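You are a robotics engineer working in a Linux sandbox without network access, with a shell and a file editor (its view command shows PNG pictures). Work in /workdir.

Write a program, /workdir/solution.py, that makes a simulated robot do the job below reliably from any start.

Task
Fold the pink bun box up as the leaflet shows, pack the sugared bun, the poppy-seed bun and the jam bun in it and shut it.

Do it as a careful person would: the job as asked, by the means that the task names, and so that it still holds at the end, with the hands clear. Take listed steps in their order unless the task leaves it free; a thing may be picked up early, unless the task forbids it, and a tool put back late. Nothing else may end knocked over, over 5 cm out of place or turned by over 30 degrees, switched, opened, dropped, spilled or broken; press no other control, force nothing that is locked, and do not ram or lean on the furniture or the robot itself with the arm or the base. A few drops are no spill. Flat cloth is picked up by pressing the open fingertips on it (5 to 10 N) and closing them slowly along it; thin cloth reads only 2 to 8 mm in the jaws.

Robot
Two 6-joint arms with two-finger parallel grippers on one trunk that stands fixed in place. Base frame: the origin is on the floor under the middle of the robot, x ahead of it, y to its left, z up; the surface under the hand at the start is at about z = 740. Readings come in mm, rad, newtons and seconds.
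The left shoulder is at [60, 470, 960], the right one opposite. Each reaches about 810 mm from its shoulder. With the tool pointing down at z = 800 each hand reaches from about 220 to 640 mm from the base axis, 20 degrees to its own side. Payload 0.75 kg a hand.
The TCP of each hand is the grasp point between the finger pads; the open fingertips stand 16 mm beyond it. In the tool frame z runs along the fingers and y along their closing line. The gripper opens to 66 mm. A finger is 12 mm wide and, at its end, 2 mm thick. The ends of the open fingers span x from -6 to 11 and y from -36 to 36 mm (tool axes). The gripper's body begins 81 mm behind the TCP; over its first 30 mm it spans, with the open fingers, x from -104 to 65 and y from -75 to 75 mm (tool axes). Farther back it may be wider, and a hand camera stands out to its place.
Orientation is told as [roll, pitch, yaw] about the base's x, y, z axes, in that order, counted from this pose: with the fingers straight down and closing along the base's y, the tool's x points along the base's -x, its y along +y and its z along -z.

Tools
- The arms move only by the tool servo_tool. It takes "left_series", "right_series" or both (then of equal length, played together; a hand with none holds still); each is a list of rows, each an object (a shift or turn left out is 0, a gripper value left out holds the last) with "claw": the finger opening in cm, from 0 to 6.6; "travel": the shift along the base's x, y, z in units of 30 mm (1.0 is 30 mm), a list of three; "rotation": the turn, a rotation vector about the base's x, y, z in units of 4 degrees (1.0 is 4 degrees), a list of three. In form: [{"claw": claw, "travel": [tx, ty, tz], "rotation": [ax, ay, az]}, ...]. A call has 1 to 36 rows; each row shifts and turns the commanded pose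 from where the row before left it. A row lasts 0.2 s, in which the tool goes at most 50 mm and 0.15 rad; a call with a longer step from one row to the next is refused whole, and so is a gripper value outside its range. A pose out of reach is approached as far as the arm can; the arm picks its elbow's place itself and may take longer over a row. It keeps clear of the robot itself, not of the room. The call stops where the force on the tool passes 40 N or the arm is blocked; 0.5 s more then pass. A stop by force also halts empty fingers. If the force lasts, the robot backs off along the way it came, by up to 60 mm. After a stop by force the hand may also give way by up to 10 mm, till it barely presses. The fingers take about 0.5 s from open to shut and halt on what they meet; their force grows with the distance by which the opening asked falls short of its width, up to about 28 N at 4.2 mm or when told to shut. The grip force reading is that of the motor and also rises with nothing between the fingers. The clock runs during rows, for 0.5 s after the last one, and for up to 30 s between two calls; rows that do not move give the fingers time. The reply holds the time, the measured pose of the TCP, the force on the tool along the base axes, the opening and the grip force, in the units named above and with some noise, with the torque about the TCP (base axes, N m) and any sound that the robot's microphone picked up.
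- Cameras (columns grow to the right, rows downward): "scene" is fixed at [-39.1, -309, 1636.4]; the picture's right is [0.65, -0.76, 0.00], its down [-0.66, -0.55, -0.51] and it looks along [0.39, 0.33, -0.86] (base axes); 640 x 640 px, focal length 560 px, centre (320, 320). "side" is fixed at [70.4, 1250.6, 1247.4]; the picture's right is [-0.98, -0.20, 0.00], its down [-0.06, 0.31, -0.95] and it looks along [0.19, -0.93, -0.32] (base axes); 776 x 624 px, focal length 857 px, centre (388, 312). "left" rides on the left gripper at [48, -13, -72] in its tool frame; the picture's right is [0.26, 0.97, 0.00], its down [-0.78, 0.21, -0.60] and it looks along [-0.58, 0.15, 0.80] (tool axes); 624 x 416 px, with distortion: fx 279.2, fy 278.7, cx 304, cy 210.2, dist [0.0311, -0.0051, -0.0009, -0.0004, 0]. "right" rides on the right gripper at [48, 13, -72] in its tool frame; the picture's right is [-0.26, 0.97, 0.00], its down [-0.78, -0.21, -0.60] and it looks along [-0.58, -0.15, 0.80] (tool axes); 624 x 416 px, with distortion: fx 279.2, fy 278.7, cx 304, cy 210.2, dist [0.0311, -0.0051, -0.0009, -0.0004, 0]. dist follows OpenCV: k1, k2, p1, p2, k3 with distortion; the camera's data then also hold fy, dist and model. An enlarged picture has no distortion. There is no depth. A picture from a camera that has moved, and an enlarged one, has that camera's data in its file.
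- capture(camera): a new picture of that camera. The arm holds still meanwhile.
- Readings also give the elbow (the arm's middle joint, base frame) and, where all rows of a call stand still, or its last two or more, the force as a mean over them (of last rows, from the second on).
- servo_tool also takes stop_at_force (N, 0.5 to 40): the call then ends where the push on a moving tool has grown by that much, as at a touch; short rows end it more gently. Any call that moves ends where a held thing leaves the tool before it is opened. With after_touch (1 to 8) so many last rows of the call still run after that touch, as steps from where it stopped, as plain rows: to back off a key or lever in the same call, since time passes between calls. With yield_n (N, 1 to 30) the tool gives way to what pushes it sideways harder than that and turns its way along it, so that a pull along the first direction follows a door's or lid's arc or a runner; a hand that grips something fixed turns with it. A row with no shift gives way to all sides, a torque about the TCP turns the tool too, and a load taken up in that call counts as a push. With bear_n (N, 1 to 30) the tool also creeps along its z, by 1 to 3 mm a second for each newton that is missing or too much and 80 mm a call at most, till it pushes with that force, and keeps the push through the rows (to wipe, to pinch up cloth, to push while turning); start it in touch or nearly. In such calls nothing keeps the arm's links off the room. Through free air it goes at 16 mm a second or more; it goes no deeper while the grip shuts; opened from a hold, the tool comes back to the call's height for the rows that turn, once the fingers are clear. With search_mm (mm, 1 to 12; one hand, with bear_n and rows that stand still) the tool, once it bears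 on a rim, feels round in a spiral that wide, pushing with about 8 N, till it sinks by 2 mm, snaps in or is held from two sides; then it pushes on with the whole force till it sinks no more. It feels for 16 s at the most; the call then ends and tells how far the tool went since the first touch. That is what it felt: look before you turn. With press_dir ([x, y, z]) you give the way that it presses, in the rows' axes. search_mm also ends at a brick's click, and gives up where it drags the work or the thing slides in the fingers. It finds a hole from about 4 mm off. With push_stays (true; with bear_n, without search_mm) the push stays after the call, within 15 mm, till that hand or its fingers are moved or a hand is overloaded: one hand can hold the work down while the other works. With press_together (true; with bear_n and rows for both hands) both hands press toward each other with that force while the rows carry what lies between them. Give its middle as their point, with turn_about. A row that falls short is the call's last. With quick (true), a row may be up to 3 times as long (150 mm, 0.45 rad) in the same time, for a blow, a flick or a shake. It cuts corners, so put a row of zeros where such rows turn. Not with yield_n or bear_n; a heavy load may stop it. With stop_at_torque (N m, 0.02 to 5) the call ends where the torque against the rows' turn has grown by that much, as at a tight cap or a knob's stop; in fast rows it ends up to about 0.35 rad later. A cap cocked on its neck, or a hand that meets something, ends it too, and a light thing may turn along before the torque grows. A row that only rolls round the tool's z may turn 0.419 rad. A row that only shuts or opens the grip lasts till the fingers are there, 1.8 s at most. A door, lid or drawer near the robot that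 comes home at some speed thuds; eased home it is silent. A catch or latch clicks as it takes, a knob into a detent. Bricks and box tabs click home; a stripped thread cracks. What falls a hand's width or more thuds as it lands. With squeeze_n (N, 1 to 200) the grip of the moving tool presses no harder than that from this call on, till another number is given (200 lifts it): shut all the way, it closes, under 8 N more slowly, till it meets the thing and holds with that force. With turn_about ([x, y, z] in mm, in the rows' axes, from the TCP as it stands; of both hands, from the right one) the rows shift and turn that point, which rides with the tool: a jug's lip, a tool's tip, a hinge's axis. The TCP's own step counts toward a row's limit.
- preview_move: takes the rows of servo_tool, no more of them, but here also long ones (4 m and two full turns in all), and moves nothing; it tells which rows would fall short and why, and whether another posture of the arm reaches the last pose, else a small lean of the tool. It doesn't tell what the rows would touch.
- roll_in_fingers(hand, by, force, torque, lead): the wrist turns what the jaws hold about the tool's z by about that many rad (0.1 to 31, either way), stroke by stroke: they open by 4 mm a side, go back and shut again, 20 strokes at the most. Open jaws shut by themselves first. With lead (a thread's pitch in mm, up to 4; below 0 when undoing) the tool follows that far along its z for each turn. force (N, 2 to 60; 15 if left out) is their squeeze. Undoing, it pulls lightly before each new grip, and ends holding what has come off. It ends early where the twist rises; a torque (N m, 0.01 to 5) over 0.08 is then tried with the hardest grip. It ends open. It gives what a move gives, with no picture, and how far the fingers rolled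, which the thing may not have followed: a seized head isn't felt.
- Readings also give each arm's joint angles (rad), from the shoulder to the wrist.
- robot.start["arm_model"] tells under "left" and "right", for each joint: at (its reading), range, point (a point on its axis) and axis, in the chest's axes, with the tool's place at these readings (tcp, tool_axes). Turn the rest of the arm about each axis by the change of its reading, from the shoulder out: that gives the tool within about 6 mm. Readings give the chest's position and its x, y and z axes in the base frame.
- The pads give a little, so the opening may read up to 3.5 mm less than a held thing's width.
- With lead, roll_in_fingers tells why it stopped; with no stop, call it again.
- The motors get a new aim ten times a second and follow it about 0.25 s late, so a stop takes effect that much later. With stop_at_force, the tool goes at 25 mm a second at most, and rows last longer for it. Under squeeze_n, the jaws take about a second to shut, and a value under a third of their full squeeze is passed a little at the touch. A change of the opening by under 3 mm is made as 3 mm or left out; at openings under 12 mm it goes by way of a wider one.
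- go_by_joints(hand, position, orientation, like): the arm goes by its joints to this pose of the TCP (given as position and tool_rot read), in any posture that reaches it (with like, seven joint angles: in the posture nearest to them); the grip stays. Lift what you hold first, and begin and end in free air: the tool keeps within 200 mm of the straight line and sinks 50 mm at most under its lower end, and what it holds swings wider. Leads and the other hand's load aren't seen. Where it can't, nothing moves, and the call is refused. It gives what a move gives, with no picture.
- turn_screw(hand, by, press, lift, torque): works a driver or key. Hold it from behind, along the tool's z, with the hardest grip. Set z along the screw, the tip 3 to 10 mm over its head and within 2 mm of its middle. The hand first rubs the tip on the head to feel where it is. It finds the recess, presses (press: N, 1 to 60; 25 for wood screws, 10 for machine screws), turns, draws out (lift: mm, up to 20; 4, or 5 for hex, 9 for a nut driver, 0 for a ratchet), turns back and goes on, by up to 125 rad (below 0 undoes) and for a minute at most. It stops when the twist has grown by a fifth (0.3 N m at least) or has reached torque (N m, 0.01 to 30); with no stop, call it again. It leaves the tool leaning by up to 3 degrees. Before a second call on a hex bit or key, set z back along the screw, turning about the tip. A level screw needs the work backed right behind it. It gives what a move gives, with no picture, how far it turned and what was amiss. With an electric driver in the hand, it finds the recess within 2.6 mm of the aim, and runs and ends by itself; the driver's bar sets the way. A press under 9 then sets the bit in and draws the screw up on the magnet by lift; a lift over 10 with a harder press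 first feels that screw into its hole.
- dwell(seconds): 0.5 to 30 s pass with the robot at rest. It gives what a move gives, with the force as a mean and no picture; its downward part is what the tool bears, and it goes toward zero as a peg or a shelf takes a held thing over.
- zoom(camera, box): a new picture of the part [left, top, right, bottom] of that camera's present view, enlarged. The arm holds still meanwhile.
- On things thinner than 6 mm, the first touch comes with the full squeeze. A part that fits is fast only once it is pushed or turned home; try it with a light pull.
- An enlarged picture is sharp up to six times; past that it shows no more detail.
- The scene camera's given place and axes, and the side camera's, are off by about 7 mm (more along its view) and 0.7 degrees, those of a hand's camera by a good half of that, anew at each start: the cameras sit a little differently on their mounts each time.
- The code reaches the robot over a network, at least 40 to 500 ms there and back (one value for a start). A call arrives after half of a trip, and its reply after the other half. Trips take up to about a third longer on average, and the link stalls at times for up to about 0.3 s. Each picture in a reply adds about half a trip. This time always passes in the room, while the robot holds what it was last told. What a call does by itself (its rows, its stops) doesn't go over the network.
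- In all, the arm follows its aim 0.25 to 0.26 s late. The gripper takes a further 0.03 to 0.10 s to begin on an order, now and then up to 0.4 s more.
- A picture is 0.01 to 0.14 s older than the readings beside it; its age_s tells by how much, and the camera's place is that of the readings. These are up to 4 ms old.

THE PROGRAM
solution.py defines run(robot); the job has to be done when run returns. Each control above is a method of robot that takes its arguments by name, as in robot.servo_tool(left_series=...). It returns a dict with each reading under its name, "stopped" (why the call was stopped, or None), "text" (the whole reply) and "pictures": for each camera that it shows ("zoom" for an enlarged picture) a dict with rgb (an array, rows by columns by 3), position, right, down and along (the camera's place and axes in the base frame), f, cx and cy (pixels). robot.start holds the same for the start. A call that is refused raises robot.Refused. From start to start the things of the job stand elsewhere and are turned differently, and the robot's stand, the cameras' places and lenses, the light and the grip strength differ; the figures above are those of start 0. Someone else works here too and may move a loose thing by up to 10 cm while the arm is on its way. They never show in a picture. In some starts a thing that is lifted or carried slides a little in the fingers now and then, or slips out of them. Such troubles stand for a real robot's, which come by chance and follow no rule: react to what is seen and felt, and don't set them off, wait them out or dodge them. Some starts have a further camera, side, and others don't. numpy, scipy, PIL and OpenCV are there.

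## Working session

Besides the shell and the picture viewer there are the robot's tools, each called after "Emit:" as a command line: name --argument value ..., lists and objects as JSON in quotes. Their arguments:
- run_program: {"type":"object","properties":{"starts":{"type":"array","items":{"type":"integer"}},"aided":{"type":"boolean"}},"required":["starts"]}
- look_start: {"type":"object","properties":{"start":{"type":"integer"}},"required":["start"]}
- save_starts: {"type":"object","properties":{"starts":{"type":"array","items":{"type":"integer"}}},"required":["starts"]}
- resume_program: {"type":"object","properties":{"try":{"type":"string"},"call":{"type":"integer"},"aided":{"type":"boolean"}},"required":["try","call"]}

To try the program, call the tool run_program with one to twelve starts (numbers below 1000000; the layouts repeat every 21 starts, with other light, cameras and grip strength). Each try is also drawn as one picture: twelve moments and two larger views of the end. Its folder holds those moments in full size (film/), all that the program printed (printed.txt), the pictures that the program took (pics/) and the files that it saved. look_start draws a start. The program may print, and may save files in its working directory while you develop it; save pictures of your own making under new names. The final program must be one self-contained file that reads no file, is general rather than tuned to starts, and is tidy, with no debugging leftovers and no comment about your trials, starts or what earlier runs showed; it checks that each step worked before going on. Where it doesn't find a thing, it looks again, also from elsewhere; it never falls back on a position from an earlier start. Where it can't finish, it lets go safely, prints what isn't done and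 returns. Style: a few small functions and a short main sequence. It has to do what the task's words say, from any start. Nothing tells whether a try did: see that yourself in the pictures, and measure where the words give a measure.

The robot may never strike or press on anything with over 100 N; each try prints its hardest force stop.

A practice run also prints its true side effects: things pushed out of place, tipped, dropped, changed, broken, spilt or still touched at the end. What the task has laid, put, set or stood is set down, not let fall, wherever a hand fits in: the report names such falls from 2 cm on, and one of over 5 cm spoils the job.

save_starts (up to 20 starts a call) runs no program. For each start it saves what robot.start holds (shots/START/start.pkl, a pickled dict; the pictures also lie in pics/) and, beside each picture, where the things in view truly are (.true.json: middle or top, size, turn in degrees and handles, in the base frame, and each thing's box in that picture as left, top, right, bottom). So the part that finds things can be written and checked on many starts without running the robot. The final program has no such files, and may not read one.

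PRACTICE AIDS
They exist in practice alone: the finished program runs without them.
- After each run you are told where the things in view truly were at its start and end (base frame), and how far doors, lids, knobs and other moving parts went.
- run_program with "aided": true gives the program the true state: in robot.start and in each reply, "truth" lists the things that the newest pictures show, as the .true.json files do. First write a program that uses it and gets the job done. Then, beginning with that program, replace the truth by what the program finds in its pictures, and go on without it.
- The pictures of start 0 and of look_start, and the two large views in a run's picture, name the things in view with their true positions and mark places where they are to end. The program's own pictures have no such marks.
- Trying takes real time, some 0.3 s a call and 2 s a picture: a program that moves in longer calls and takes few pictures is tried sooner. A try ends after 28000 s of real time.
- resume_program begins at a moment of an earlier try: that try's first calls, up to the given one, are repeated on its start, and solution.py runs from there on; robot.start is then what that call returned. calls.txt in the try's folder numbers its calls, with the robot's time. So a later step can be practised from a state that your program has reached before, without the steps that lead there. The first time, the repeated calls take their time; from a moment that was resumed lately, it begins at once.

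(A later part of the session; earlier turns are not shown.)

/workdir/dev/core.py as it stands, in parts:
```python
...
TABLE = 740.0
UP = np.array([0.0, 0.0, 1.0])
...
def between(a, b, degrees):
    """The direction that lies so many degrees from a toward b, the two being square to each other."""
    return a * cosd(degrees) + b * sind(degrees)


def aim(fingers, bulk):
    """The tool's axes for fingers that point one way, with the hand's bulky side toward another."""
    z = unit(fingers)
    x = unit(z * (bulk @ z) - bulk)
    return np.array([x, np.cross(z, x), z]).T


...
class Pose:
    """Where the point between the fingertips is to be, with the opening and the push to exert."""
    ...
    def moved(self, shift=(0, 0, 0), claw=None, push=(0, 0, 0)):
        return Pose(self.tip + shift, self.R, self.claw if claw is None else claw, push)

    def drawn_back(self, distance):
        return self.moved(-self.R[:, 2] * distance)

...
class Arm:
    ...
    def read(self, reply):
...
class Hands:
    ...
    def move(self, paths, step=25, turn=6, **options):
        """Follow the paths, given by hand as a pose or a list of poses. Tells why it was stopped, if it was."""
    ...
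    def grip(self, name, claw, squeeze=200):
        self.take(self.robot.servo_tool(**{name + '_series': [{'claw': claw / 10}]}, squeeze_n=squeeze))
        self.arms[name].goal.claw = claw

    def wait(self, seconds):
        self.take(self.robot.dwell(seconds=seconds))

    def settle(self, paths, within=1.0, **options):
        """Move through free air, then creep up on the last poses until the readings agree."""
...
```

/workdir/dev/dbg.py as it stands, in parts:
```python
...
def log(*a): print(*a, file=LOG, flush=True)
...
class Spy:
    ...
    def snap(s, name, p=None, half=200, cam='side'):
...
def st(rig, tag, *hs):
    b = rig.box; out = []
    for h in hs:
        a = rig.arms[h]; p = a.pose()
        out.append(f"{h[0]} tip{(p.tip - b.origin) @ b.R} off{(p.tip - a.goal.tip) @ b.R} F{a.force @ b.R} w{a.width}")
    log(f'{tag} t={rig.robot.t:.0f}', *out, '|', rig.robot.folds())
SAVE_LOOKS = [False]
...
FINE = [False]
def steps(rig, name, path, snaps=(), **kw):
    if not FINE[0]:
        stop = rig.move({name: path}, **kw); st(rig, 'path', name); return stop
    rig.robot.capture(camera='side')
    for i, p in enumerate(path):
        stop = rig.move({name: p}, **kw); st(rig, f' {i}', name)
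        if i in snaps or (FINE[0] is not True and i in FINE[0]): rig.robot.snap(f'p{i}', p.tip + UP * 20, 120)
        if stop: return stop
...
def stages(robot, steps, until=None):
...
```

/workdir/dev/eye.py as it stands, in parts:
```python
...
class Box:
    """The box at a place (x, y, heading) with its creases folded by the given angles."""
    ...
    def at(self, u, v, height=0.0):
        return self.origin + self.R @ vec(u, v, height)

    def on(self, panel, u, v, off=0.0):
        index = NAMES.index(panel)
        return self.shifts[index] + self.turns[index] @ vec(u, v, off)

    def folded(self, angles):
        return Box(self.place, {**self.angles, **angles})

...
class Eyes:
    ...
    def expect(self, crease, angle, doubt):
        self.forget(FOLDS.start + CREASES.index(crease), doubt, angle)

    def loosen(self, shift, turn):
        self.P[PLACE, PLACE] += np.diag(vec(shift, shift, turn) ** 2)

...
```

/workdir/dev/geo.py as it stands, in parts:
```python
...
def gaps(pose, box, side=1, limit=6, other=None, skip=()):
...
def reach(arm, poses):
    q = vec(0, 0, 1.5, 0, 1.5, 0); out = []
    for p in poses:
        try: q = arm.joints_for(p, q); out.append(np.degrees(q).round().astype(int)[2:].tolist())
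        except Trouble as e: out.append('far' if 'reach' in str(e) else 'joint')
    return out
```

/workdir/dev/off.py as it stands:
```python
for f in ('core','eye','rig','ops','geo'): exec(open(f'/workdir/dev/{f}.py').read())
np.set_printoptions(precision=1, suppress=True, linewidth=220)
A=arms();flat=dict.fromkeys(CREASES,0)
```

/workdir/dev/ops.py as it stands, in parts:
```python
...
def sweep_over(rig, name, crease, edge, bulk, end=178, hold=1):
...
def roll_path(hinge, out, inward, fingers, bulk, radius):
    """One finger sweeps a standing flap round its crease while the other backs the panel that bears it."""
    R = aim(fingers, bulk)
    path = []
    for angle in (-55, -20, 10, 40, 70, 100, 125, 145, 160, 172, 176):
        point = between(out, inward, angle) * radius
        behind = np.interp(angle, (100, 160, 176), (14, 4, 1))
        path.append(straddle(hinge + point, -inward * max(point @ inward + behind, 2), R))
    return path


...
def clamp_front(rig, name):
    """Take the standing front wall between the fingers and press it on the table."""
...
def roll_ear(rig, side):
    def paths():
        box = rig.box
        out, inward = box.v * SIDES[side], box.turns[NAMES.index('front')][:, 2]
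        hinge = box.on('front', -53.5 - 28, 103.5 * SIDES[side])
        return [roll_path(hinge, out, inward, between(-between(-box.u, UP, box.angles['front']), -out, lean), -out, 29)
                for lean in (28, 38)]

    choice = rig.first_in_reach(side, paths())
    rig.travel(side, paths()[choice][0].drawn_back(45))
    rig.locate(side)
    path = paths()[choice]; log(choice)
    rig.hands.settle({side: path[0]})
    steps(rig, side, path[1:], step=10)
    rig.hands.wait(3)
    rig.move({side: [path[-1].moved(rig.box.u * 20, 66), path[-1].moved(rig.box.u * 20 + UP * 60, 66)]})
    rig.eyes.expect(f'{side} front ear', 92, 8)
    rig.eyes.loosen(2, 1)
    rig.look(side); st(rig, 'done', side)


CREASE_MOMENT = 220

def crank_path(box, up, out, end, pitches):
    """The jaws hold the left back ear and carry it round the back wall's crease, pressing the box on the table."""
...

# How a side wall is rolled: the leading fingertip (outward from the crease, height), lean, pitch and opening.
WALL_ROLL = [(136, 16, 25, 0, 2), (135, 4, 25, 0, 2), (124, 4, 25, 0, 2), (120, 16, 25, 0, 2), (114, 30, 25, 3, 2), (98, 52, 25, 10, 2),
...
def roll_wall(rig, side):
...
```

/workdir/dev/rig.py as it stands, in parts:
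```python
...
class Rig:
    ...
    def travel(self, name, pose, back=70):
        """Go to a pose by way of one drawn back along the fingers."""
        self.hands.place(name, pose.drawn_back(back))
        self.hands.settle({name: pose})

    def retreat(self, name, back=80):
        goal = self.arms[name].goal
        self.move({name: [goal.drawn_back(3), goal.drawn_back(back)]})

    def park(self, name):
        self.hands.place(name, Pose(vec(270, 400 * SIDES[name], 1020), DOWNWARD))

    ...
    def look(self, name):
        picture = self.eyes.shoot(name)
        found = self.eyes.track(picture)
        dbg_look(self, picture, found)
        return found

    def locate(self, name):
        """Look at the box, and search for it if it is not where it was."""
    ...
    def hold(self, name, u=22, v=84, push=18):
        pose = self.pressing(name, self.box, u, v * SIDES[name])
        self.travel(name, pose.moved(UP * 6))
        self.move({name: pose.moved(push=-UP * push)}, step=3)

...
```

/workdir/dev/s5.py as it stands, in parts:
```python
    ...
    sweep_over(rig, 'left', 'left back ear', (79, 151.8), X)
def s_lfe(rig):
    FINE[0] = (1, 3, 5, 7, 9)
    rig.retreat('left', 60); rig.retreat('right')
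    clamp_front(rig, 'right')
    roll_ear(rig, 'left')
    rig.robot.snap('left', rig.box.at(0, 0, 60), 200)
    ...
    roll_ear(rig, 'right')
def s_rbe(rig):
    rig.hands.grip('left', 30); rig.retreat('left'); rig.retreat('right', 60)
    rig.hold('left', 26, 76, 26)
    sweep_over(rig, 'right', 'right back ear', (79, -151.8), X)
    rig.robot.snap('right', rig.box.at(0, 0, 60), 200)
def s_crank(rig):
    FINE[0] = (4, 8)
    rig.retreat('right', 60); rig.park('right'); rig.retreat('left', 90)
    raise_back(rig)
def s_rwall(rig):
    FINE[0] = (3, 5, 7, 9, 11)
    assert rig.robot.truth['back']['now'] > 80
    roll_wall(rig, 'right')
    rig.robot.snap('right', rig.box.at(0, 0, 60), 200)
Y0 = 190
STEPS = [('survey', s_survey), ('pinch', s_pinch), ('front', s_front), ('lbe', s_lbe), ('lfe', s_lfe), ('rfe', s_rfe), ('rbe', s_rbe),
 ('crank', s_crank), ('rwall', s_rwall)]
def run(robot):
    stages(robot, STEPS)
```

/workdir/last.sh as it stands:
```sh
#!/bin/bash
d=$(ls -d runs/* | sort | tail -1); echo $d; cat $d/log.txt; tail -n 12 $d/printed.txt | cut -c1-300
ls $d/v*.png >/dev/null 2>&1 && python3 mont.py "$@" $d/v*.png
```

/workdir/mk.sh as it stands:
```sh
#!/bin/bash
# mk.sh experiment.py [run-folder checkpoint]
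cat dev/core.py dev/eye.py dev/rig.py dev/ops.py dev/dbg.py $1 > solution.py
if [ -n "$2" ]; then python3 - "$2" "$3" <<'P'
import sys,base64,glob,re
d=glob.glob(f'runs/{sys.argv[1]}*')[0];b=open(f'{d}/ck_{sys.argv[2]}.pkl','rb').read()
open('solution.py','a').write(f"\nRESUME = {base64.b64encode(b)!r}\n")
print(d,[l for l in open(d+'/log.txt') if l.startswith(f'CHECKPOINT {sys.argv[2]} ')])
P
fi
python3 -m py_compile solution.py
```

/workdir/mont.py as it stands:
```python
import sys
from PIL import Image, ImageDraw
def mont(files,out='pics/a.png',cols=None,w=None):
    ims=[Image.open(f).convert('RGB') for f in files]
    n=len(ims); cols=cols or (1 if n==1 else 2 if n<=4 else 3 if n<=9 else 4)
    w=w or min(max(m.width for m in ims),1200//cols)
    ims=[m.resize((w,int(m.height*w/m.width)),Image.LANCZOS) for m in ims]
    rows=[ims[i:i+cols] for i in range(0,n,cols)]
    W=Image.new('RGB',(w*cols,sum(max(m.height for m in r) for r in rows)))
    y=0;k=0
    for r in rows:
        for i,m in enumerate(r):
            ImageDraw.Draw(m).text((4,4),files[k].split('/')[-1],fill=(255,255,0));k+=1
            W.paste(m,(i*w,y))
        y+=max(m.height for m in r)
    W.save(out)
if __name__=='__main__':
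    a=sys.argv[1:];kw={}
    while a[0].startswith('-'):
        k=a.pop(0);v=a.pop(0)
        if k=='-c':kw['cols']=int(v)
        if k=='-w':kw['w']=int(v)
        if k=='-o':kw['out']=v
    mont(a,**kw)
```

Emit:
resume_program --try "028_start10" --call 287 --aided true

```text
start 10: the program ran to its end; ended at 500 s after 29 calls; force stops 0; side effects: none; picture: runs/030_start10/film.png
truly, at the start (base frame, mm): pink bun box middle [320.0, 189.0, 741.0], turned -112.0 degrees; sugared bun middle [425.0, -267.0, 762.0], turned -126.0 degrees; pink bun box inside top [324.0, 188.0, 742.0], turned -112.0 degrees; poppy-seed bun middle [357.0, -216.0, 762.0], turned -57.0 degrees; jam bun middle [289.0, -165.0, 762.0], turned 14.0 degrees; bun platter middle [357.0, -216.0, 745.0], turned 54.0 degrees; pink bun box right inner wall middle [244.0, 1.0, 741.0], turned to 0.0 degrees (shut 90.0, open 0.0); pink bun box right outer wall middle [269.0, 62.0, 741.0], turned to -0.0 degrees (shut 90.0, open 0.0); pink bun box right front ear middle [196.0, 102.0, 741.0], turned to -0.0 degrees (shut 90.0, open 0.0); pink bun box right wall top middle [256.0, 31.0, 741.0], turned to 0.0 degrees (shut 90.0, open 0.0); pink bun box right back ear middle [349.0, 40.0, 741.0], turned to 0.0 degrees (shut 90.0, open 0.0); pink bun box front wall middle [242.0, 221.0, 741.0], turned to 0.0 degrees (shut 90.0, open 0.0); pink bun box right lid wing middle [432.0, 14.0, 741.0], turned to 0.0 degrees (shut 90.0, open 0.0); pink bun box back wall middle [399.0, 157.0, 741.0], turned to -0.0 degrees (shut 90.0, open 0.0); pink bun box lid middle [476.0, 126.0, 741.0], turned to -0.0 degrees (shut 90.0, open 0.0); pink bun box left front ear middle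 [291.0, 338.0, 741.0], turned to -0.0 degrees (shut 90.0, open 0.0)
truly, at the end (base frame, mm): pink bun box middle [347.0, 197.0, 753.0], turned -96.0 degrees; sugared bun middle [425.0, -267.0, 762.0], turned -126.0 degrees; pink bun box inside top [351.0, 196.0, 754.0], turned -96.0 degrees; poppy-seed bun middle [357.0, -216.0, 762.0], turned -57.0 degrees; jam bun middle [289.0, -165.0, 762.0], turned 14.0 degrees; pink bun box left back ear middle [439.0, 291.0, 765.0], turned to 89.8 degrees (shut 90.0, open 0.0); pink bun box left front ear middle [332.0, 297.0, 792.0], turned to 101.6 degrees (shut 90.0, open 0.0); pink bun box left outer wall middle [361.0, 333.0, 754.0], turned to 0.2 degrees (shut 90.0, open 0.0); pink bun box left wall top middle [365.0, 366.0, 754.0], turned to 0.4 degrees (shut 90.0, open 0.0); pink bun box left inner wall middle [370.0, 397.0, 762.0], turned to 15.7 degrees (shut 90.0, open 0.0); pink bun box left lid wing middle [526.0, 299.0, 741.0], turned to 0.3 degrees (shut 90.0, open 0.0); pink bun box back wall middle [429.0, 188.0, 741.0], turned to 13.5 degrees (shut 90.0, open 0.0); pink bun box front wall middle [299.0, 202.0, 796.0], turned to 83.7 degrees (shut 90.0, open 0.0); pink bun box lid middle [512.0, 179.0, 741.0], turned to 0.1 degrees (shut 90.0, open 0.0); pink bun box right back ear middle [417.0, 88.0, 764.0], turned to 96.7 degrees (shut 90.0, open 0.0); pink bun box right front ear middle [311.0, 101.0, 792.0], turned to 100.2 degrees (shut 90.0, open 0.0)
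truly, parts that move: pink bun box right inner wall turns from 90 (shut) to 0 (open) degrees: 0 at the start, 0 to 0 on the way, 0 at the end; pink bun box right outer wall turns from 90 (shut) to 0 (open) degrees: -0 at the start, -0 to 0.2 on the way, 0.2 at the end; pink bun box right front ear turns from 90 (shut) to 0 (open) degrees: -0 at the start, -0 to 100.3 on the way, 100.2 at the end; pink bun box right wall top turns from 90 (shut) to 0 (open) degrees: 0 at the start, -0.9 to 0 on the way, -0.9 at the end; pink bun box right back ear turns from 90 (shut) to 0 (open) degrees: 0 at the start, 0 to 96.7 on the way, 96.7 at the end; pink bun box front wall turns from 90 (shut) to 0 (open) degrees: 0 at the start, 0 to 84.2 on the way, 83.7 at the end; pink bun box right lid wing turns from 90 (shut) to 0 (open) degrees: 0 at the start, 0 to 0.3 on the way, 0.3 at the end; pink bun box back wall turns from 90 (shut) to 0 (open) degrees: -0 at the start, -0 to 37.7 on the way, 13.5 at the end
```

```bash
cd /workdir && ./last.sh | sed 's/ lfe?*=10.//; s/ li?*=16//' | cut -c1-250
```

```text
runs/030_start10
== crank
gripped t=478 l tip[ 62.2 103.9  42. ] off[0.6 0.4 0.1] F[ 1.7 -1.   1.7] w1.0 | [352.0, 197.0, 741.0] -6 t0 front=84 lbe=89 rbe=97 rfe=100 rt?=-1 ri?=13
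 0 t=480 l tip[ 62.2 103.9  41.9] off[0.6 0.4 0. ] F[ 1.   0.5 21.9] w1.0 | [352.0, 197.0, 741.0] -6 t0 front=84 lbe=90 rbe=97 rfe=100 rt?=-1 ri?=13
 1 t=482 l tip[ 54.7 103.8  42.5] off[-1.8  0.3 -0. ] F[ 6.1  0.9 23.2] w1.0 | [349.0, 197.0, 741.0] -6 t0 front=84 back=6 lbe=90 rbe=97 rfe=100 rt?=-1 ri?=13
 2 t=483 l tip[ 48.7 103.9  42.9] off[-2.7  0.4  0.3] F[ 2.7  0.2 14.6] w1.0 | [348.0, 197.0, 741.0] -6 t0 front=84 back=14 lbe=90 rbe=97 rfe=100 rt?=-1 ri?=13
 3 t=485 l tip[ 42.9 103.7  42.4] off[-3.4  0.2  0.4] F[-0.6  0.5 15.6] w1.0 | [348.0, 197.0, 741.0] -6 t0 front=84 back=21 lbe=90 rbe=97 rfe=100 rt?=-1 ri?=13
 4 t=486 l tip[ 38.2 103.9  41.5] off[-3.1  0.4  0.6] F[-2.7  0.4 14.7] w1.0 | [348.0, 197.0, 741.0] -6 t0 front=84 back=28 lbe=90 rbe=97 rfe=100 rt?=-1 ri?=13
 5 t=488 l tip[ 37.3 104.1  40.7] off[0.7 0.6 1.6] F[-1.3 -0.2 10.8] w1.0 | [349.0, 197.0, 741.0] -7 t0 front=84 back=30 lbe=90 rbe=97 rfe=100 rt?=-1 ri?=13
 6 t=490 l tip[ 36.5 103.8  40.6] off[4.4 0.3 3.9] F[-0.4 -0.  12.8] w1.0 | [349.0, 197.0, 741.0] -7 t0 front=84 back=31 lbe=90 rbe=97 rfe=100 rt?=-1 ri?=13
 7 t=492 l tip[ 35. 104.  40.] off[7.2 0.5 6.2] F[ 2.4 -1.2 11.1] w1.0 | [349.0, 197.0, 741.0] -6 t0 front=84 back=33 lbe=90 rbe=97 rfe=100 rt?=-1 ri?=13
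 8 t=493 l tip[ 33.6 104.   39.5] off[9.6 0.5 9.1] F[-0.2  0.2 13. ] w1.0 | [349.0, 197.0, 741.0] -6 t0 front=84 back=35 lbe=90 rbe=97 rfe=100 rt?=-1 ri?=13
   look left False 47 / 127 [352.5 196.7  -6.1] front=86 back=28 lbe=97 li=17 rbe=97 rfe=100 ri=12
Traceback (most recent call last):
  File "solution.py", line 1028, in stages
    log('==', n); f(rig); checkpoint(rig, n)
                  ~^^^^^
  File "solution.py", line 1075, in s_crank
    raise_back(rig)
    ~~~~~~~~~~^^^^^
  File "solution.py", line 903, in raise_back
    crank(rig, *second)
    ~~~~~^^^^^^^^^^^^^^
  File "solution.py", line 887, in crank
    rig.locate('left')
    ~~~~~~~~~~^^^^^^^^
  File "solution.py", line 660, in locate
    raise Trouble('the box is not to be seen')
<run_path>.Trouble: the box is not to be seen
```

View /workdir/pics/a.png

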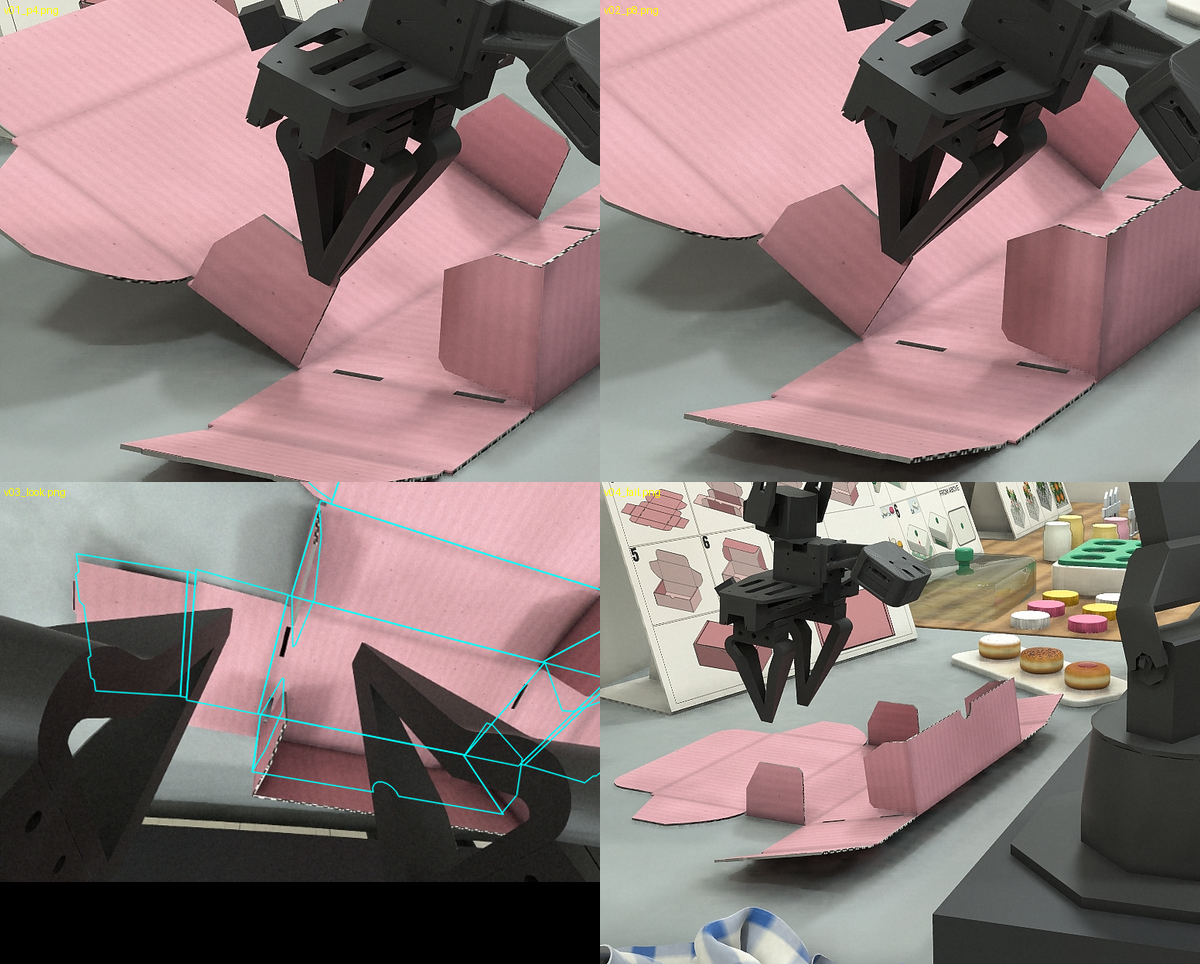

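```bash
cd /workdir && python3 - <<'E'
s=open('dev/ops.py').read()
a=s.index('CREASE_MOMENT = '); b=s.index('# How a side wall is rolled')
s=s[:a]+'''def crank_path(box, up, out, pitches, moments):
    """The jaws hold the left back ear and carry it round the back wall's crease, pressing the box on the table."""
    def pose(angle, moment):
        point = box.folded({'back': angle, 'left back ear': 90}).on('left back ear', 53.5 + up, 103.5 + out)
        far, high = (point - box.at(53.5, 0)) @ box.u, point[2] - TABLE
        press = np.clip(moment / max(0.2 * high - far, 1), 14, 26)
        R = aim(between(-UP, box.u, np.interp(angle, *pitches)), -box.u)
        return Pose(point, R, 0, -UP * press - box.u * (moment + press * far) / high * (moment > 0))

    angles = np.linspace(box.angles['back'], 91, 12)
    return [pose(angles[0], 0)] + [pose(angle, np.interp(angle, *moments)) for angle in angles[1:]]


def crank(rig, squeeze, *how):
    rig.travel('left', crank_path(rig.box, *how)[0].moved(claw=50).drawn_back(40))
    rig.locate('left')
    path = crank_path(rig.box, *how)
    rig.hands.settle({'left': [path[0].moved(claw=36).drawn_back(30), path[0].moved(claw=30)]})
    rig.hands.grip('left', 0, squeeze); st(rig, 'gripped', 'left')
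    steps(rig, 'left', path, step=4)
    rig.eyes.expect('left back ear', 92, 3)
    rig.eyes.loosen(3, 2)
    return path


def crease_back(rig):
    path = crank(rig, 200, 8, 41, ((0, 62, 75), (-38, 24, 26)), ((55, 70), (190, 330)))
    rig.hands.wait(10)
    rig.move({'left': [pose.moved(push=-UP * 4) for pose in path[-1:6:-1]]})
    rig.hands.grip('left', 40)
    rig.retreat('left', 70)
    rig.eyes.expect('back', 50, 5)
    rig.look('left')


def hold_back(rig):
    crank(rig, 14, 34, 34, ((50, 90), (-5, 20)), ((50, 90), (40, 300)))
    rig.eyes.expect('back', 90, 4)


'''+s[b:]
open('dev/ops.py','w').write(s)
s=open('dev/s5.py').read()
a=s.index('def s_lfe')
s=s[:a]+'''def s_rbe(rig):
    SAVE_LOOKS[0] = 1
    rig.retreat('right'); rig.retreat('left', 30)
    rig.hold('left', 26, 76, 26)
    sweep_over(rig, 'right', 'right back ear', (79, -151.8), X)
def s_crank(rig):
    FINE[0] = (11,)
    rig.park('right'); rig.retreat('left', 90)
    crease_back(rig)
def s_lfe(rig):
    FINE[0] = False
    assert rig.robot.truth['back']['now'] > 40
    rig.park('left')
    clamp_front(rig, 'right')
    roll_ear(rig, 'left')
def s_rfe(rig):
    rig.hands.grip('right', 30); rig.retreat('right')
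    clamp_front(rig, 'left')
    roll_ear(rig, 'right')
def s_hold(rig):
    FINE[0] = (11,)
    rig.hands.grip('left', 30); rig.retreat('left'); rig.park('right')
    hold_back(rig)
def s_rwall(rig):
    FINE[0] = (3, 5, 7, 9, 11)
    assert rig.robot.truth['back']['now'] > 80
    roll_wall(rig, 'right')
    rig.robot.snap('right', rig.box.at(0, 0, 60), 200)
Y0 = 190
STEPS = [('survey', s_survey), ('pinch', s_pinch), ('front', s_front), ('lbe', s_lbe), ('rbe', s_rbe), ('crank', s_crank), ('lfe', s_lfe), ('rfe', s_rfe),
 ('hold', s_hold), ('rwall', s_rwall)]
def run(robot):
    stages(robot, STEPS)
'''
open('dev/s5.py','w').write(s)
s=open('dev/ops.py').read()
s=s.replace("    steps(rig, side, path[1:], step=10)\n    rig.hands.wait(3)\n","    steps(rig, side, path[1:], step=10)\n").replace("125, 145, 160, 172, 176):","125, 145, 160, 168):")
open('dev/ops.py','w').write(s)
E
cat > /tmp/c.py <<'E'
exec(open('/workdir/dev/off.py').read())
F={**flat,'front':84,'left back ear':90,'left inner':16,'right inner':13,'right back ear':96}
for y0 in (196,125):
  box=Box((350,y0,-6),F)
  for b0,how,fe in ((0,(8, 41, ((0, 62, 75), (-38, 24, 26)), ((55, 70), (190, 330))),0), (50,(34, 34, ((50, 90), (-5, 20)), ((50, 90), (40, 300))),95)):
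    P=crank_path(box.folded({'back':b0}),*how);print(reach(A['left'],[P[0].drawn_back(110)]+P))
    if y0>150:
      for a,p in zip(np.linspace(b0,91,12),P): b=box.folded({'back':a,'left front ear':fe}); print(round(a),p.push@box.R,gaps(p.moved(claw=2),b,1,skip=('f+/lbe','f-/lbe')),end=' | ')
      print()
E
python3 /tmp/c.py; ./mk.sh dev/s5.py 026 lbe
```

```text
['joint', [70, 9, 96, -167], [81, 8, 85, -167], [91, 7, 73, -166], [101, 5, 61, -164], [110, 2, 50, -161], [118, -2, 38, -156], [125, -11, 26, -145], [132, -36, 16, -118], [136, -70, 13, -83], [137, -85, 13, -68], [138, -91, 13, -61], [138, -97, 13, -55]]
0 [  0.   0. -14.] {} | 8 [ -5.7   0.  -26. ] {} | 17 [ -3.    0.  -15.2] {} | 25 [ -1.2   0.  -14. ] {} | 33 [  0.7   0.  -14. ] {} | 41 [  2.8  -0.  -14. ] {} | 50 [  5.2   0.  -14. ] {} | 58 [  7.1   0.  -14. ] {} | 66 [  7.5  -0.  -14. ] {} | 74 [  9.8   0.  -14. ] {} | 83 [ 16.1   0.  -14. ] {} | 91 [ 30.  -0. -14.] {'f+/base': 4, 'f+/front': 6, 'f+/lo': 4, 'f-/base': 4, 'f-/lfe': 6, 'f-/lo': 4} | 
[[98, 2, 71, -161], [107, 2, 53, -161], [109, 1, 49, -160], [112, 0, 46, -159], [115, -1, 42, -157], [117, -3, 39, -155], [120, -5, 35, -153], [122, -7, 31, -150], [125, -10, 28, -147], [127, -14, 25, -142], [129, -20, 21, -136], [131, -28, 18, -127], [133, -36, 16, -119]]
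50 [  0.   0. -14.] {} | 54 [  0.8  -0.  -14. ] {} | 57 [  1.2  -0.  -14. ] {} | 61 [  1.6  -0.  -14. ] {} | 65 [  2.  -0. -14.] {} | 69 [  2.4   0.  -14. ] {} | 72 [  2.8  -0.  -14. ] {} | 76 [  3.3  -0.  -14. ] {} | 80 [  3.7   0.  -14. ] {} | 84 [  4.2   0.  -14. ] {} | 87 [  4.7  -0.  -14. ] {} | 91 [  5.4   0.  -14. ] {'f+/lfe': 5, 'cam/lid': 5, 'cam/lw': 5} | 
['far', [58, 14, 101, -160], [70, 11, 89, -160], [81, 9, 77, -159], [91, 7, 65, -156], [100, 3, 54, -153], [108, -3, 42, -147], [116, -13, 32, -135], [122, -33, 23, -113], [126, -53, 20, -92], [127, -61, 19, -82], [128, -65, 19, -78], [128, -68, 18, -75]]
[[88, 2, 74, -153], [97, 3, 57, -153], [100, 2, 53, -152], [103, 0, 50, -150], [105, -1, 46, -148], [108, -3, 43, -146], [110, -6, 40, -144], [113, -8, 37, -140], [115, -12, 33, -137], [117, -16, 30, -132], [120, -21, 27, -126], [122, -27, 25, -119], [123, -33, 23, -113]]
runs/026_start10 ['CHECKPOINT lbe 182\n']
```

```bash
cd /workdir && python3 - <<'E'
s=open('dev/ops.py').read()
a=s.index('def crank_path'); b=s.index('# How a side wall is rolled')
s=s[:a]+'''def crank_path(box, up, out, end, least, pitches, moments):
    """The jaws hold the left back ear and carry it round the back wall's crease, pressing the box on the table."""
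    def pose(angle, moment):
        point = box.folded({'back': angle, 'left back ear': 90}).on('left back ear', 53.5 + up, 103.5 + out)
        far, high = (point - box.at(53.5, 0)) @ box.u, point[2] - TABLE
        press = np.clip(moment / max(0.2 * high - far, 1), least, 26)
        pull = np.clip((moment + press * far) / high, -8, 8) * (moment > 0)
        return Pose(point, aim(between(-UP, box.u, np.interp(angle, *pitches)), -box.u), 0, -UP * press - box.u * pull)

    angles = np.linspace(box.angles['back'], end, 12)
    return [pose(angles[0], 0)] + [pose(angle, np.interp(angle, *moments)) for angle in angles[1:]]


def crank(rig, squeeze, *how):
    rig.travel('left', crank_path(rig.box, *how)[0].moved(UP * 45, 50), 15)
    rig.locate('left')
    path = crank_path(rig.box, *how)
    rig.hands.settle({'left': [path[0].moved(UP * 30, 36), path[0].moved(claw=30)]})
    rig.hands.grip('left', 0, squeeze); st(rig, 'gripped', 'left')
    steps(rig, 'left', path, step=4)
    rig.eyes.expect('left back ear', 92, 3)
    rig.eyes.loosen(3, 2)
    return path


def crease_back(rig):
    path = crank(rig, 200, 8, 41, 91, 10, ((0, 56, 75), (-32, 24, 26)), ((50, 65), (190, 400)))
    rig.hands.wait(10)
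    rig.move({'left': [pose.moved(push=-UP * 4) for pose in path[-1:6:-1]]})
    rig.hands.grip('left', 40)
    rig.retreat('left', 70)
    rig.eyes.expect('back', 50, 5)
    rig.look('left')


def hold_back(rig):
    crank(rig, 14, 34, 34, 87, 14, ((50, 87), (-12, 20)), ((50, 87), (40, 200)))
    rig.eyes.expect('back', 87, 4)


'''+s[b:]
open('dev/ops.py','w').write(s)
E
./mk.sh dev/s5.py 026 lbe
```

```text
runs/026_start10 ['CHECKPOINT lbe 182\n']
```

Emit:
resume_program --try "026_start10" --call 182 --aided true

```text
start 10: the program ran to its end; ended at 415 s after 58 calls; force stops 0; side effects: none; picture: runs/031_start10/film.png
truly, at the start (base frame, mm): pink bun box middle [320.0, 189.0, 741.0], turned -112.0 degrees; sugared bun middle [425.0, -267.0, 762.0], turned -126.0 degrees; pink bun box inside top [324.0, 188.0, 742.0], turned -112.0 degrees; poppy-seed bun middle [357.0, -216.0, 762.0], turned -57.0 degrees; jam bun middle [289.0, -165.0, 762.0], turned 14.0 degrees; bun platter middle [357.0, -216.0, 745.0], turned 54.0 degrees; pink bun box right inner wall middle [244.0, 1.0, 741.0], turned to 0.0 degrees (shut 90.0, open 0.0); pink bun box right outer wall middle [269.0, 62.0, 741.0], turned to -0.0 degrees (shut 90.0, open 0.0); pink bun box right front ear middle [196.0, 102.0, 741.0], turned to -0.0 degrees (shut 90.0, open 0.0); pink bun box right wall top middle [256.0, 31.0, 741.0], turned to 0.0 degrees (shut 90.0, open 0.0); pink bun box right back ear middle [349.0, 40.0, 741.0], turned to 0.0 degrees (shut 90.0, open 0.0); pink bun box front wall middle [242.0, 221.0, 741.0], turned to 0.0 degrees (shut 90.0, open 0.0); pink bun box right lid wing middle [432.0, 14.0, 741.0], turned to 0.0 degrees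 (shut 90.0, open 0.0); pink bun box back wall middle [399.0, 157.0, 741.0], turned to -0.0 degrees (shut 90.0, open 0.0); pink bun box lid middle [476.0, 126.0, 741.0], turned to -0.0 degrees (shut 90.0, open 0.0); pink bun box left front ear middle [291.0, 338.0, 741.0], turned to -0.0 degrees (shut 90.0, open 0.0)
truly, at the end (base frame, mm): pink bun box middle [329.0, 200.0, 774.0], turned -85.0 degrees; sugared bun middle [425.0, -267.0, 762.0], turned -126.0 degrees; poppy-seed bun middle [357.0, -216.0, 762.0], turned -57.0 degrees; jam bun middle [289.0, -165.0, 762.0], turned 14.0 degrees; pink bun box left front ear middle [289.0, 324.0, 833.0], turned to -0.4 degrees (shut 90.0, open 0.0); pink bun box left outer wall middle [318.0, 337.0, 774.0], turned to 0.4 degrees (shut 90.0, open 0.0); pink bun box left back ear middle [392.0, 309.0, 765.0], turned to 89.3 degrees (shut 90.0, open 0.0); pink bun box left wall top middle [315.0, 370.0, 774.0], turned to 0.5 degrees (shut 90.0, open 0.0); pink bun box front wall middle [300.0, 198.0, 834.0], turned to 77.7 degrees (shut 90.0, open 0.0); pink bun box left inner wall middle [318.0, 402.0, 781.0], turned to 15.7 degrees (shut 90.0, open 0.0); pink bun box back wall middle [402.0, 206.0, 741.0], turned to 38.2 degrees (shut 90.0, open 0.0); pink bun box left lid wing middle [476.0, 333.0, 742.0], turned to 0.4 degrees (shut 90.0, open 0.0); pink bun box lid middle [485.0, 213.0, 741.0], turned to -0.8 degrees (shut 90.0, open 0.0); pink bun box right back ear middle [408.0, 106.0, 765.0], turned to 96.7 degrees (shut 90.0, open 0.0); pink bun box right front ear middle [309.0, 71.0, 833.0], turned to -0.4 degrees (shut 90.0, open 0.0); pink bun box right outer wall middle [340.0, 64.0, 774.0], turned to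 0.4 degrees (shut 90.0, open 0.0)
truly, parts that move: pink bun box right inner wall turns from 90 (shut) to 0 (open) degrees: 0 at the start, 0 to 13.2 on the way, 13.2 at the end; pink bun box right outer wall turns from 90 (shut) to 0 (open) degrees: -0 at the start, -0 to 0.4 on the way, 0.4 at the end; pink bun box right front ear turns from 90 (shut) to 0 (open) degrees: -0 at the start, -0.4 to -0 on the way, -0.4 at the end; pink bun box right wall top turns from 90 (shut) to 0 (open) degrees: 0 at the start, -1.1 to 0 on the way, -1 at the end; pink bun box right back ear turns from 90 (shut) to 0 (open) degrees: 0 at the start, 0 to 171.9 on the way, 96.7 at the end; pink bun box front wall turns from 90 (shut) to 0 (open) degrees: 0 at the start, 0 to 83.8 on the way, 77.7 at the end; pink bun box right lid wing turns from 90 (shut) to 0 (open) degrees: 0 at the start, 0 to 0.2 on the way, 0.2 at the end; pink bun box back wall turns from 90 (shut) to 0 (open) degrees: -0 at the start, -0 to 89.4 on the way, 38.2 at the end
```

```bash
cd /workdir && ./last.sh | sed 's/ li?*=1.//; s/ ri?*=1[234]//; s/ rt?*=-1//; s/, 741.0//' | cut -c1-220
```

```text
runs/031_start10
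== rbe
   look right True 126 / 141 [348.7 198.1  -6.9] front=86 lbe=97 rbe=7 ri=11
((20, 45), 22)
path t=351 r tip[ 78.4 -61.6  21.6] off[-0.6  1.2  2.4] F[ 0.7  3.  -1.1] w37.2 | [350.0, 198.0] -7 t0 front=84 lbe=97 rbe=172
   look right True 142 / 146 [349.9 198.5  -6.5] front=86 lbe=97 rbe=90 ri=11
done t=356 r tip[ 76.1 -93.2  92.9] off[-1.1 -1.5  0.8] F[-2.5 -4.2 -1.1] w66.0 | [350.0, 198.0] -7 t0 front=84 lbe=97 rbe=97
TRUE [350.0, 198.0] -7 t0 front=84 lbe=97 rbe=97
CHECKPOINT rbe 203
== crank
   look left True 105 / 110 [349.7 198.1  -6.4] front=86 lbe=97 rbe=97
gripped t=378 l tip[ 61.8 103.8  42.3] off[0.2 0.3 0.4] F[-2.1  0.5 -0.2] w0.8 | [350.0, 198.0] -6 t0 front=84 lbe=89 rbe=97
 0 t=380 l tip[ 62.1 103.7  42.1] off[0.5 0.2 0.3] F[-1.  -0.2  9.9] w0.8 | [350.0, 198.0] -6 t0 front=84 lbe=90 rbe=97
 1 t=381 l tip[ 56.1 103.5  42.8] off[ 0.5 -0.   0.1] F[-0.7  2.2 23. ] w0.8 | [350.0, 198.0] -6 t0 front=84 back=8 lbe=90 rbe=97
 2 t=383 l tip[ 49.8 103.7  43. ] off[0.2 0.2 0.5] F[ 3.8 -0.4 16.1] w0.8 | [350.0, 198.0] -6 t0 front=84 back=16 lbe=89 rbe=97
 3 t=385 l tip[ 43.7 104.   42.2] off[0.1 0.5 0.7] F[ 1.6 -0.  13.1] w0.8 | [350.0, 198.0] -6 t0 front=84 back=24 lbe=89 rbe=97
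 4 t=386 l tip[ 37.8 104.   40.5] off[-0.1  0.5  0.9] F[-0.1 -0.2 12.9] w0.8 | [350.0, 198.0] -6 t0 front=84 back=32 lbe=89 rbe=97
 5 t=388 l tip[ 32.1 104.1  38. ] off[-0.4  0.6  1. ] F[-2.8  0.8 13.8] w0.8 | [350.0, 198.0] -6 t0 front=84 back=41 lbe=89 rbe=97
 6 t=389 l tip[ 28.5 105.   34.6] off[1.  1.5 1. ] F[-2.8 -0.   9.7] w0.8 | [353.0, 197.0] -5 t0 front=84 back=49 lbe=88 rbe=97
 7 t=391 l tip[ 25.6 105.3  30.4] off[2.5 1.8 0.9] F[0.8 1.4 6.7] w1.0 | [357.0, 197.0] -4 t0 front=84 back=57 lbe=89 lo=1 rbe=97
 8 t=392 l tip[ 18.5 105.3  22.3] off[-0.8  1.8 -2.5] F[1.1 0.2 2.8] w1.0 | [356.0, 197.0] -4 t0 front=84 back=70 lbe=88 lo=1 rbe=97
 9 t=394 l tip[ 15.4 105.1  16.7] off[-0.7  1.6 -2.9] F[0.  1.7 2.4] w1.0 | [356.0, 197.0] -5 t0 front=84 back=77 lbe=88 lo=1 rbe=97
 10 t=395 l tip[ 13.9 104.3  11.1] off[ 0.   0.8 -2.9] F[ 1.7 -0.4  1.1] w1.0 | [356.0, 196.0] -5 t0 front=84 back=85 lbe=89 lo=1 rbe=97
 11 t=396 l tip[ 13.5 104.7   7.6] off[ 1.1  1.2 -0.6] F[-1.5  0.7  5.3] w1.0 | [357.0, 196.0] -5 t0 front=84 back=89 lbe=88 lo=1 rbe=97
   look left False 1 / 100 [349.7 198.1  -6.4] front=86 back=50 lbe=92 rbe=97
CHEAT place [329. 200.   5.] [349.7 198.1  -6.4]
TRUE [329.0, 200.0, 774.0] 5 t38 front=78 back=38 lid=-1 lbe=89 rbe=97
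CHECKPOINT crank 239
== lfe
Traceback (most recent call last):
  File "solution.py", line 1028, in stages
    log('==', n); f(rig); checkpoint(rig, n)
                  ~^^^^^
  File "solution.py", line 1067, in s_lfe
    assert rig.robot.truth['back']['now'] > 40
           ^^^^^^^^^^^^^^^^^^^^^^^^^^^^^^^^^^^
AssertionError
```

View /workdir/pics/a.png

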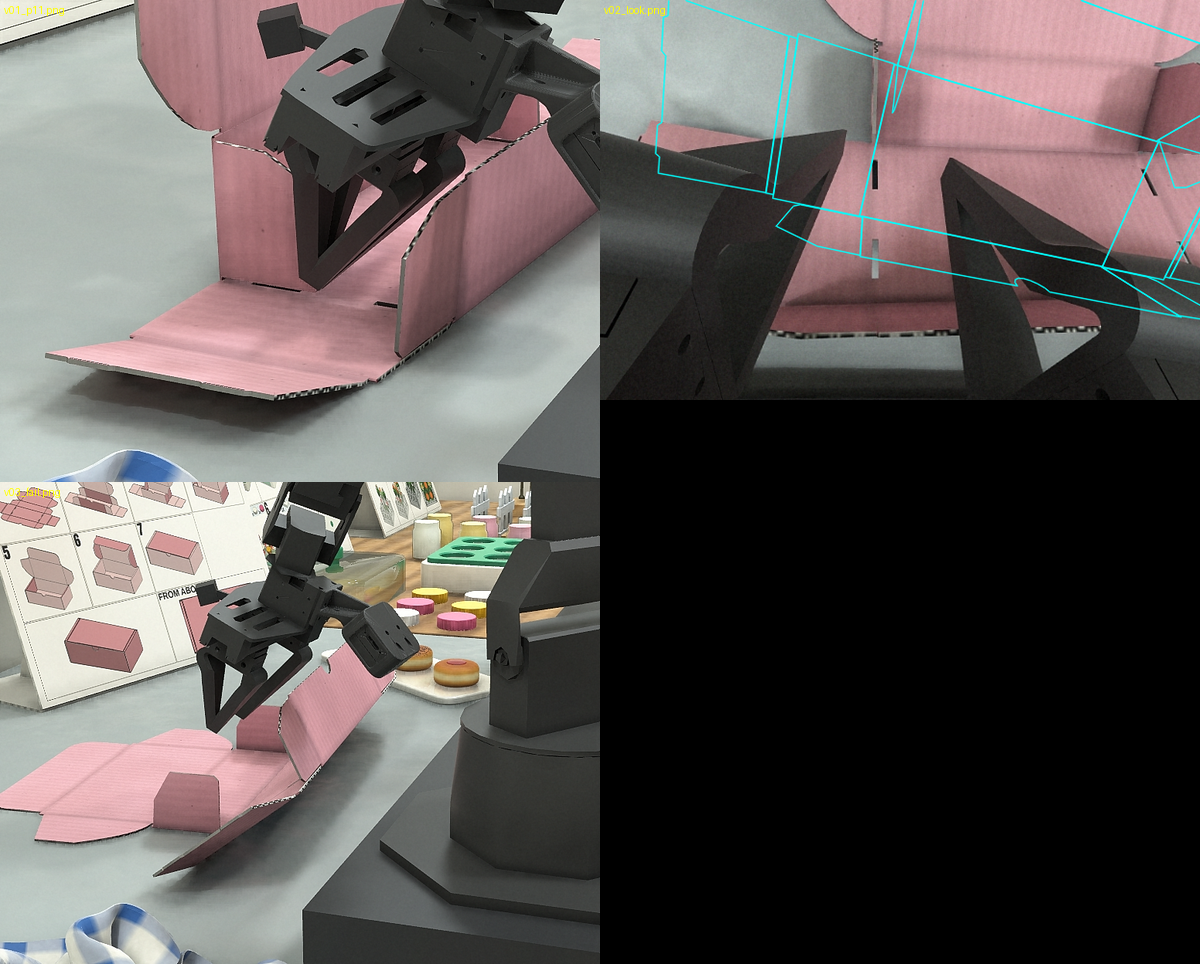

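```bash
cd /workdir && python3 - <<'E'
s=open('dev/ops.py').read()
a=s.index('def crank_path'); b=s.index('# How a side wall is rolled')
s=s[:a]+'''def crank_path(box):
    """The jaws hold the left back ear and carry it round the back wall's crease, pressing the box on the table."""
    def pose(angle, press):
        point = box.folded({'back': angle, 'left back ear': 90}).on('left back ear', 53.5 + 9, 103.5 + 40)
        R = aim(between(-UP, box.u, np.interp(angle, (0, 56, 75), (-32, 24, 26))), -box.u)
        return Pose(point, R, 0, -UP * press - box.u * np.interp(angle, (0, 8, 30), (0, 4, 0)))

    return [pose(angle, np.interp(angle, (0, 8, 30, 60, 82, 91), (12, 22, 12, 9, 9, 20))) for angle in np.linspace(0, 91, 12)]


def raise_back(rig):
    rig.travel('left', crank_path(rig.box)[0].moved(UP * 45, 50), 15)
    rig.locate('left')
    path = crank_path(rig.box)
    rig.hands.settle({'left': [path[0].moved(UP * 30, 36), path[0].moved(claw=30)]})
    rig.hands.grip('left', 0); st(rig, 'gripped', 'left')
    steps(rig, 'left', path, step=4)
    rig.eyes.expect('left back ear', 90, 3)
    rig.eyes.expect('back', 90, 3)
    rig.eyes.loosen(3, 2)


'''+s[b:]
open('dev/ops.py','w').write(s)
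s=open('dev/s5.py').read()
a=s.index('def s_crank')
s=s[:a]+'''def s_rfe(rig):
    SAVE_LOOKS[0] = 1
    rig.retreat('right', 60); rig.retreat('left', 90)
    clamp_front(rig, 'left')
    roll_ear(rig, 'right')
def s_crank(rig):
    rig.hands.grip('left', 30); rig.retreat('left'); rig.park('right')
    raise_back(rig)
def s_rwall(rig):
    FINE[0] = (3, 5, 7, 9, 11)
    assert rig.robot.truth['back']['now'] > 80
    roll_wall(rig, 'right')
    rig.robot.snap('right', rig.box.at(0, 0, 60), 200)
Y0 = 190
STEPS = [('survey', s_survey), ('pinch', s_pinch), ('front', s_front), ('lbe', s_lbe), ('rbe', s_rbe), ('rfe', s_rfe), ('crank', s_crank),
 ('rwall', s_rwall)]
def run(robot):
    stages(robot, STEPS)
'''
open('dev/s5.py','w').write(s)
E
cat > last.sh <<'E'
#!/bin/bash
d=$(ls -d runs/* | sort | tail -1); echo $d; sed 's/, 741.0//; s/ t0 / /' $d/log.txt | cut -c1-${W:-230}; tail -n 12 $d/printed.txt | cut -c1-300
ls $d/v*.png >/dev/null 2>&1 && python3 mont.py "$@" $d/v*.png
E
./mk.sh dev/s5.py 031 rbe
```

```text
runs/031_start10 ['CHECKPOINT rbe 203\n']
```

Emit:
resume_program --try "031_start10" --call 203 --aided true

```text
start 10: the program ran to its end; ended at 460 s after 76 calls; force stops 0; side effects: bb box left back ear is still touched; bb box right inner is still touched; picture: runs/032_start10/film.png
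truly, at the start (base frame, mm): pink bun box middle [320.0, 189.0, 741.0], turned -112.0 degrees; sugared bun middle [425.0, -267.0, 762.0], turned -126.0 degrees; pink bun box inside top [324.0, 188.0, 742.0], turned -112.0 degrees; poppy-seed bun middle [357.0, -216.0, 762.0], turned -57.0 degrees; jam bun middle [289.0, -165.0, 762.0], turned 14.0 degrees; bun platter middle [357.0, -216.0, 745.0], turned 54.0 degrees; pink bun box right inner wall middle [244.0, 1.0, 741.0], turned to 0.0 degrees (shut 90.0, open 0.0); pink bun box right outer wall middle [269.0, 62.0, 741.0], turned to -0.0 degrees (shut 90.0, open 0.0); pink bun box right front ear middle [196.0, 102.0, 741.0], turned to -0.0 degrees (shut 90.0, open 0.0); pink bun box right wall top middle [256.0, 31.0, 741.0], turned to 0.0 degrees (shut 90.0, open 0.0); pink bun box right back ear middle [349.0, 40.0, 741.0], turned to 0.0 degrees (shut 90.0, open 0.0); pink bun box front wall middle [242.0, 221.0, 741.0], turned to 0.0 degrees (shut 90.0, open 0.0); pink bun box right lid wing middle [432.0, 14.0, 741.0], turned to 0.0 degrees (shut 90.0, open 0.0); pink bun box back wall middle [399.0, 157.0, 741.0], turned to -0.0 degrees (shut 90.0, open 0.0); pink bun box lid middle [476.0, 126.0, 741.0], turned to -0.0 degrees (shut 90.0, open 0.0); pink bun box left front ear middle [291.0, 338.0, 741.0], turned to -0.0 degrees (shut 90.0, open 0.0)
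truly, at the end (base frame, mm): pink bun box middle [355.0, 198.0, 741.0], turned -94.0 degrees; sugared bun middle [425.0, -267.0, 762.0], turned -126.0 degrees; pink bun box inside top [359.0, 198.0, 742.0], turned -94.0 degrees; poppy-seed bun middle [357.0, -216.0, 762.0], turned -57.0 degrees; jam bun middle [289.0, -165.0, 762.0], turned 14.0 degrees; pink bun box right inner wall middle [349.0, 112.0, 800.0], turned to 103.1 degrees (shut 90.0, open 0.0); pink bun box left back ear middle [391.0, 300.0, 770.0], turned to 87.7 degrees (shut 90.0, open 0.0); pink bun box right wall top middle [348.0, 83.0, 805.0], turned to 10.1 degrees (shut 90.0, open 0.0); pink bun box left outer wall middle [364.0, 335.0, 741.0], turned to 0.7 degrees (shut 90.0, open 0.0); pink bun box right outer wall middle [348.0, 88.0, 772.0], turned to 80.6 degrees (shut 90.0, open 0.0); pink bun box right back ear middle [378.0, 96.0, 770.0], turned to 96.7 degrees (shut 90.0, open 0.0); pink bun box left front ear middle [311.0, 328.0, 770.0], turned to -0.3 degrees (shut 90.0, open 0.0); pink bun box right front ear middle [316.0, 111.0, 770.0], turned to 127.4 degrees (shut 90.0, open 0.0); pink bun box left wall top middle [366.0, 368.0, 742.0], turned to 0.5 degrees (shut 90.0, open 0.0); pink bun box right lid wing middle [397.0, 74.0, 856.0], turned to -0.1 degrees (shut 90.0, open 0.0); pink bun box left inner wall middle [368.0, 400.0, 751.0], turned to 15.7 degrees (shut 90.0, open 0.0)
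truly, parts that move: pink bun box right inner wall turns from 90 (shut) to 0 (open) degrees: 0 at the start, 0 to 103.1 on the way, 103.1 at the end; pink bun box right outer wall turns from 90 (shut) to 0 (open) degrees: -0 at the start, -0 to 81.9 on the way, 80.6 at the end; pink bun box right front ear turns from 90 (shut) to 0 (open) degrees: -0 at the start, -0.4 to 169.2 on the way, 127.4 at the end; pink bun box right wall top turns from 90 (shut) to 0 (open) degrees: 0 at the start, -1.4 to 14 on the way, 10.1 at the end; pink bun box right back ear turns from 90 (shut) to 0 (open) degrees: 0 at the start, 0 to 171.9 on the way, 96.7 at the end; pink bun box front wall turns from 90 (shut) to 0 (open) degrees: 0 at the start, 0 to 85.5 on the way, 83.9 at the end; pink bun box right lid wing turns from 90 (shut) to 0 (open) degrees: 0 at the start, -0.1 to 0.2 on the way, -0.1 at the end; pink bun box back wall turns from 90 (shut) to 0 (open) degrees: -0 at the start, -0.1 to 92.1 on the way, 92.1 at the end
```

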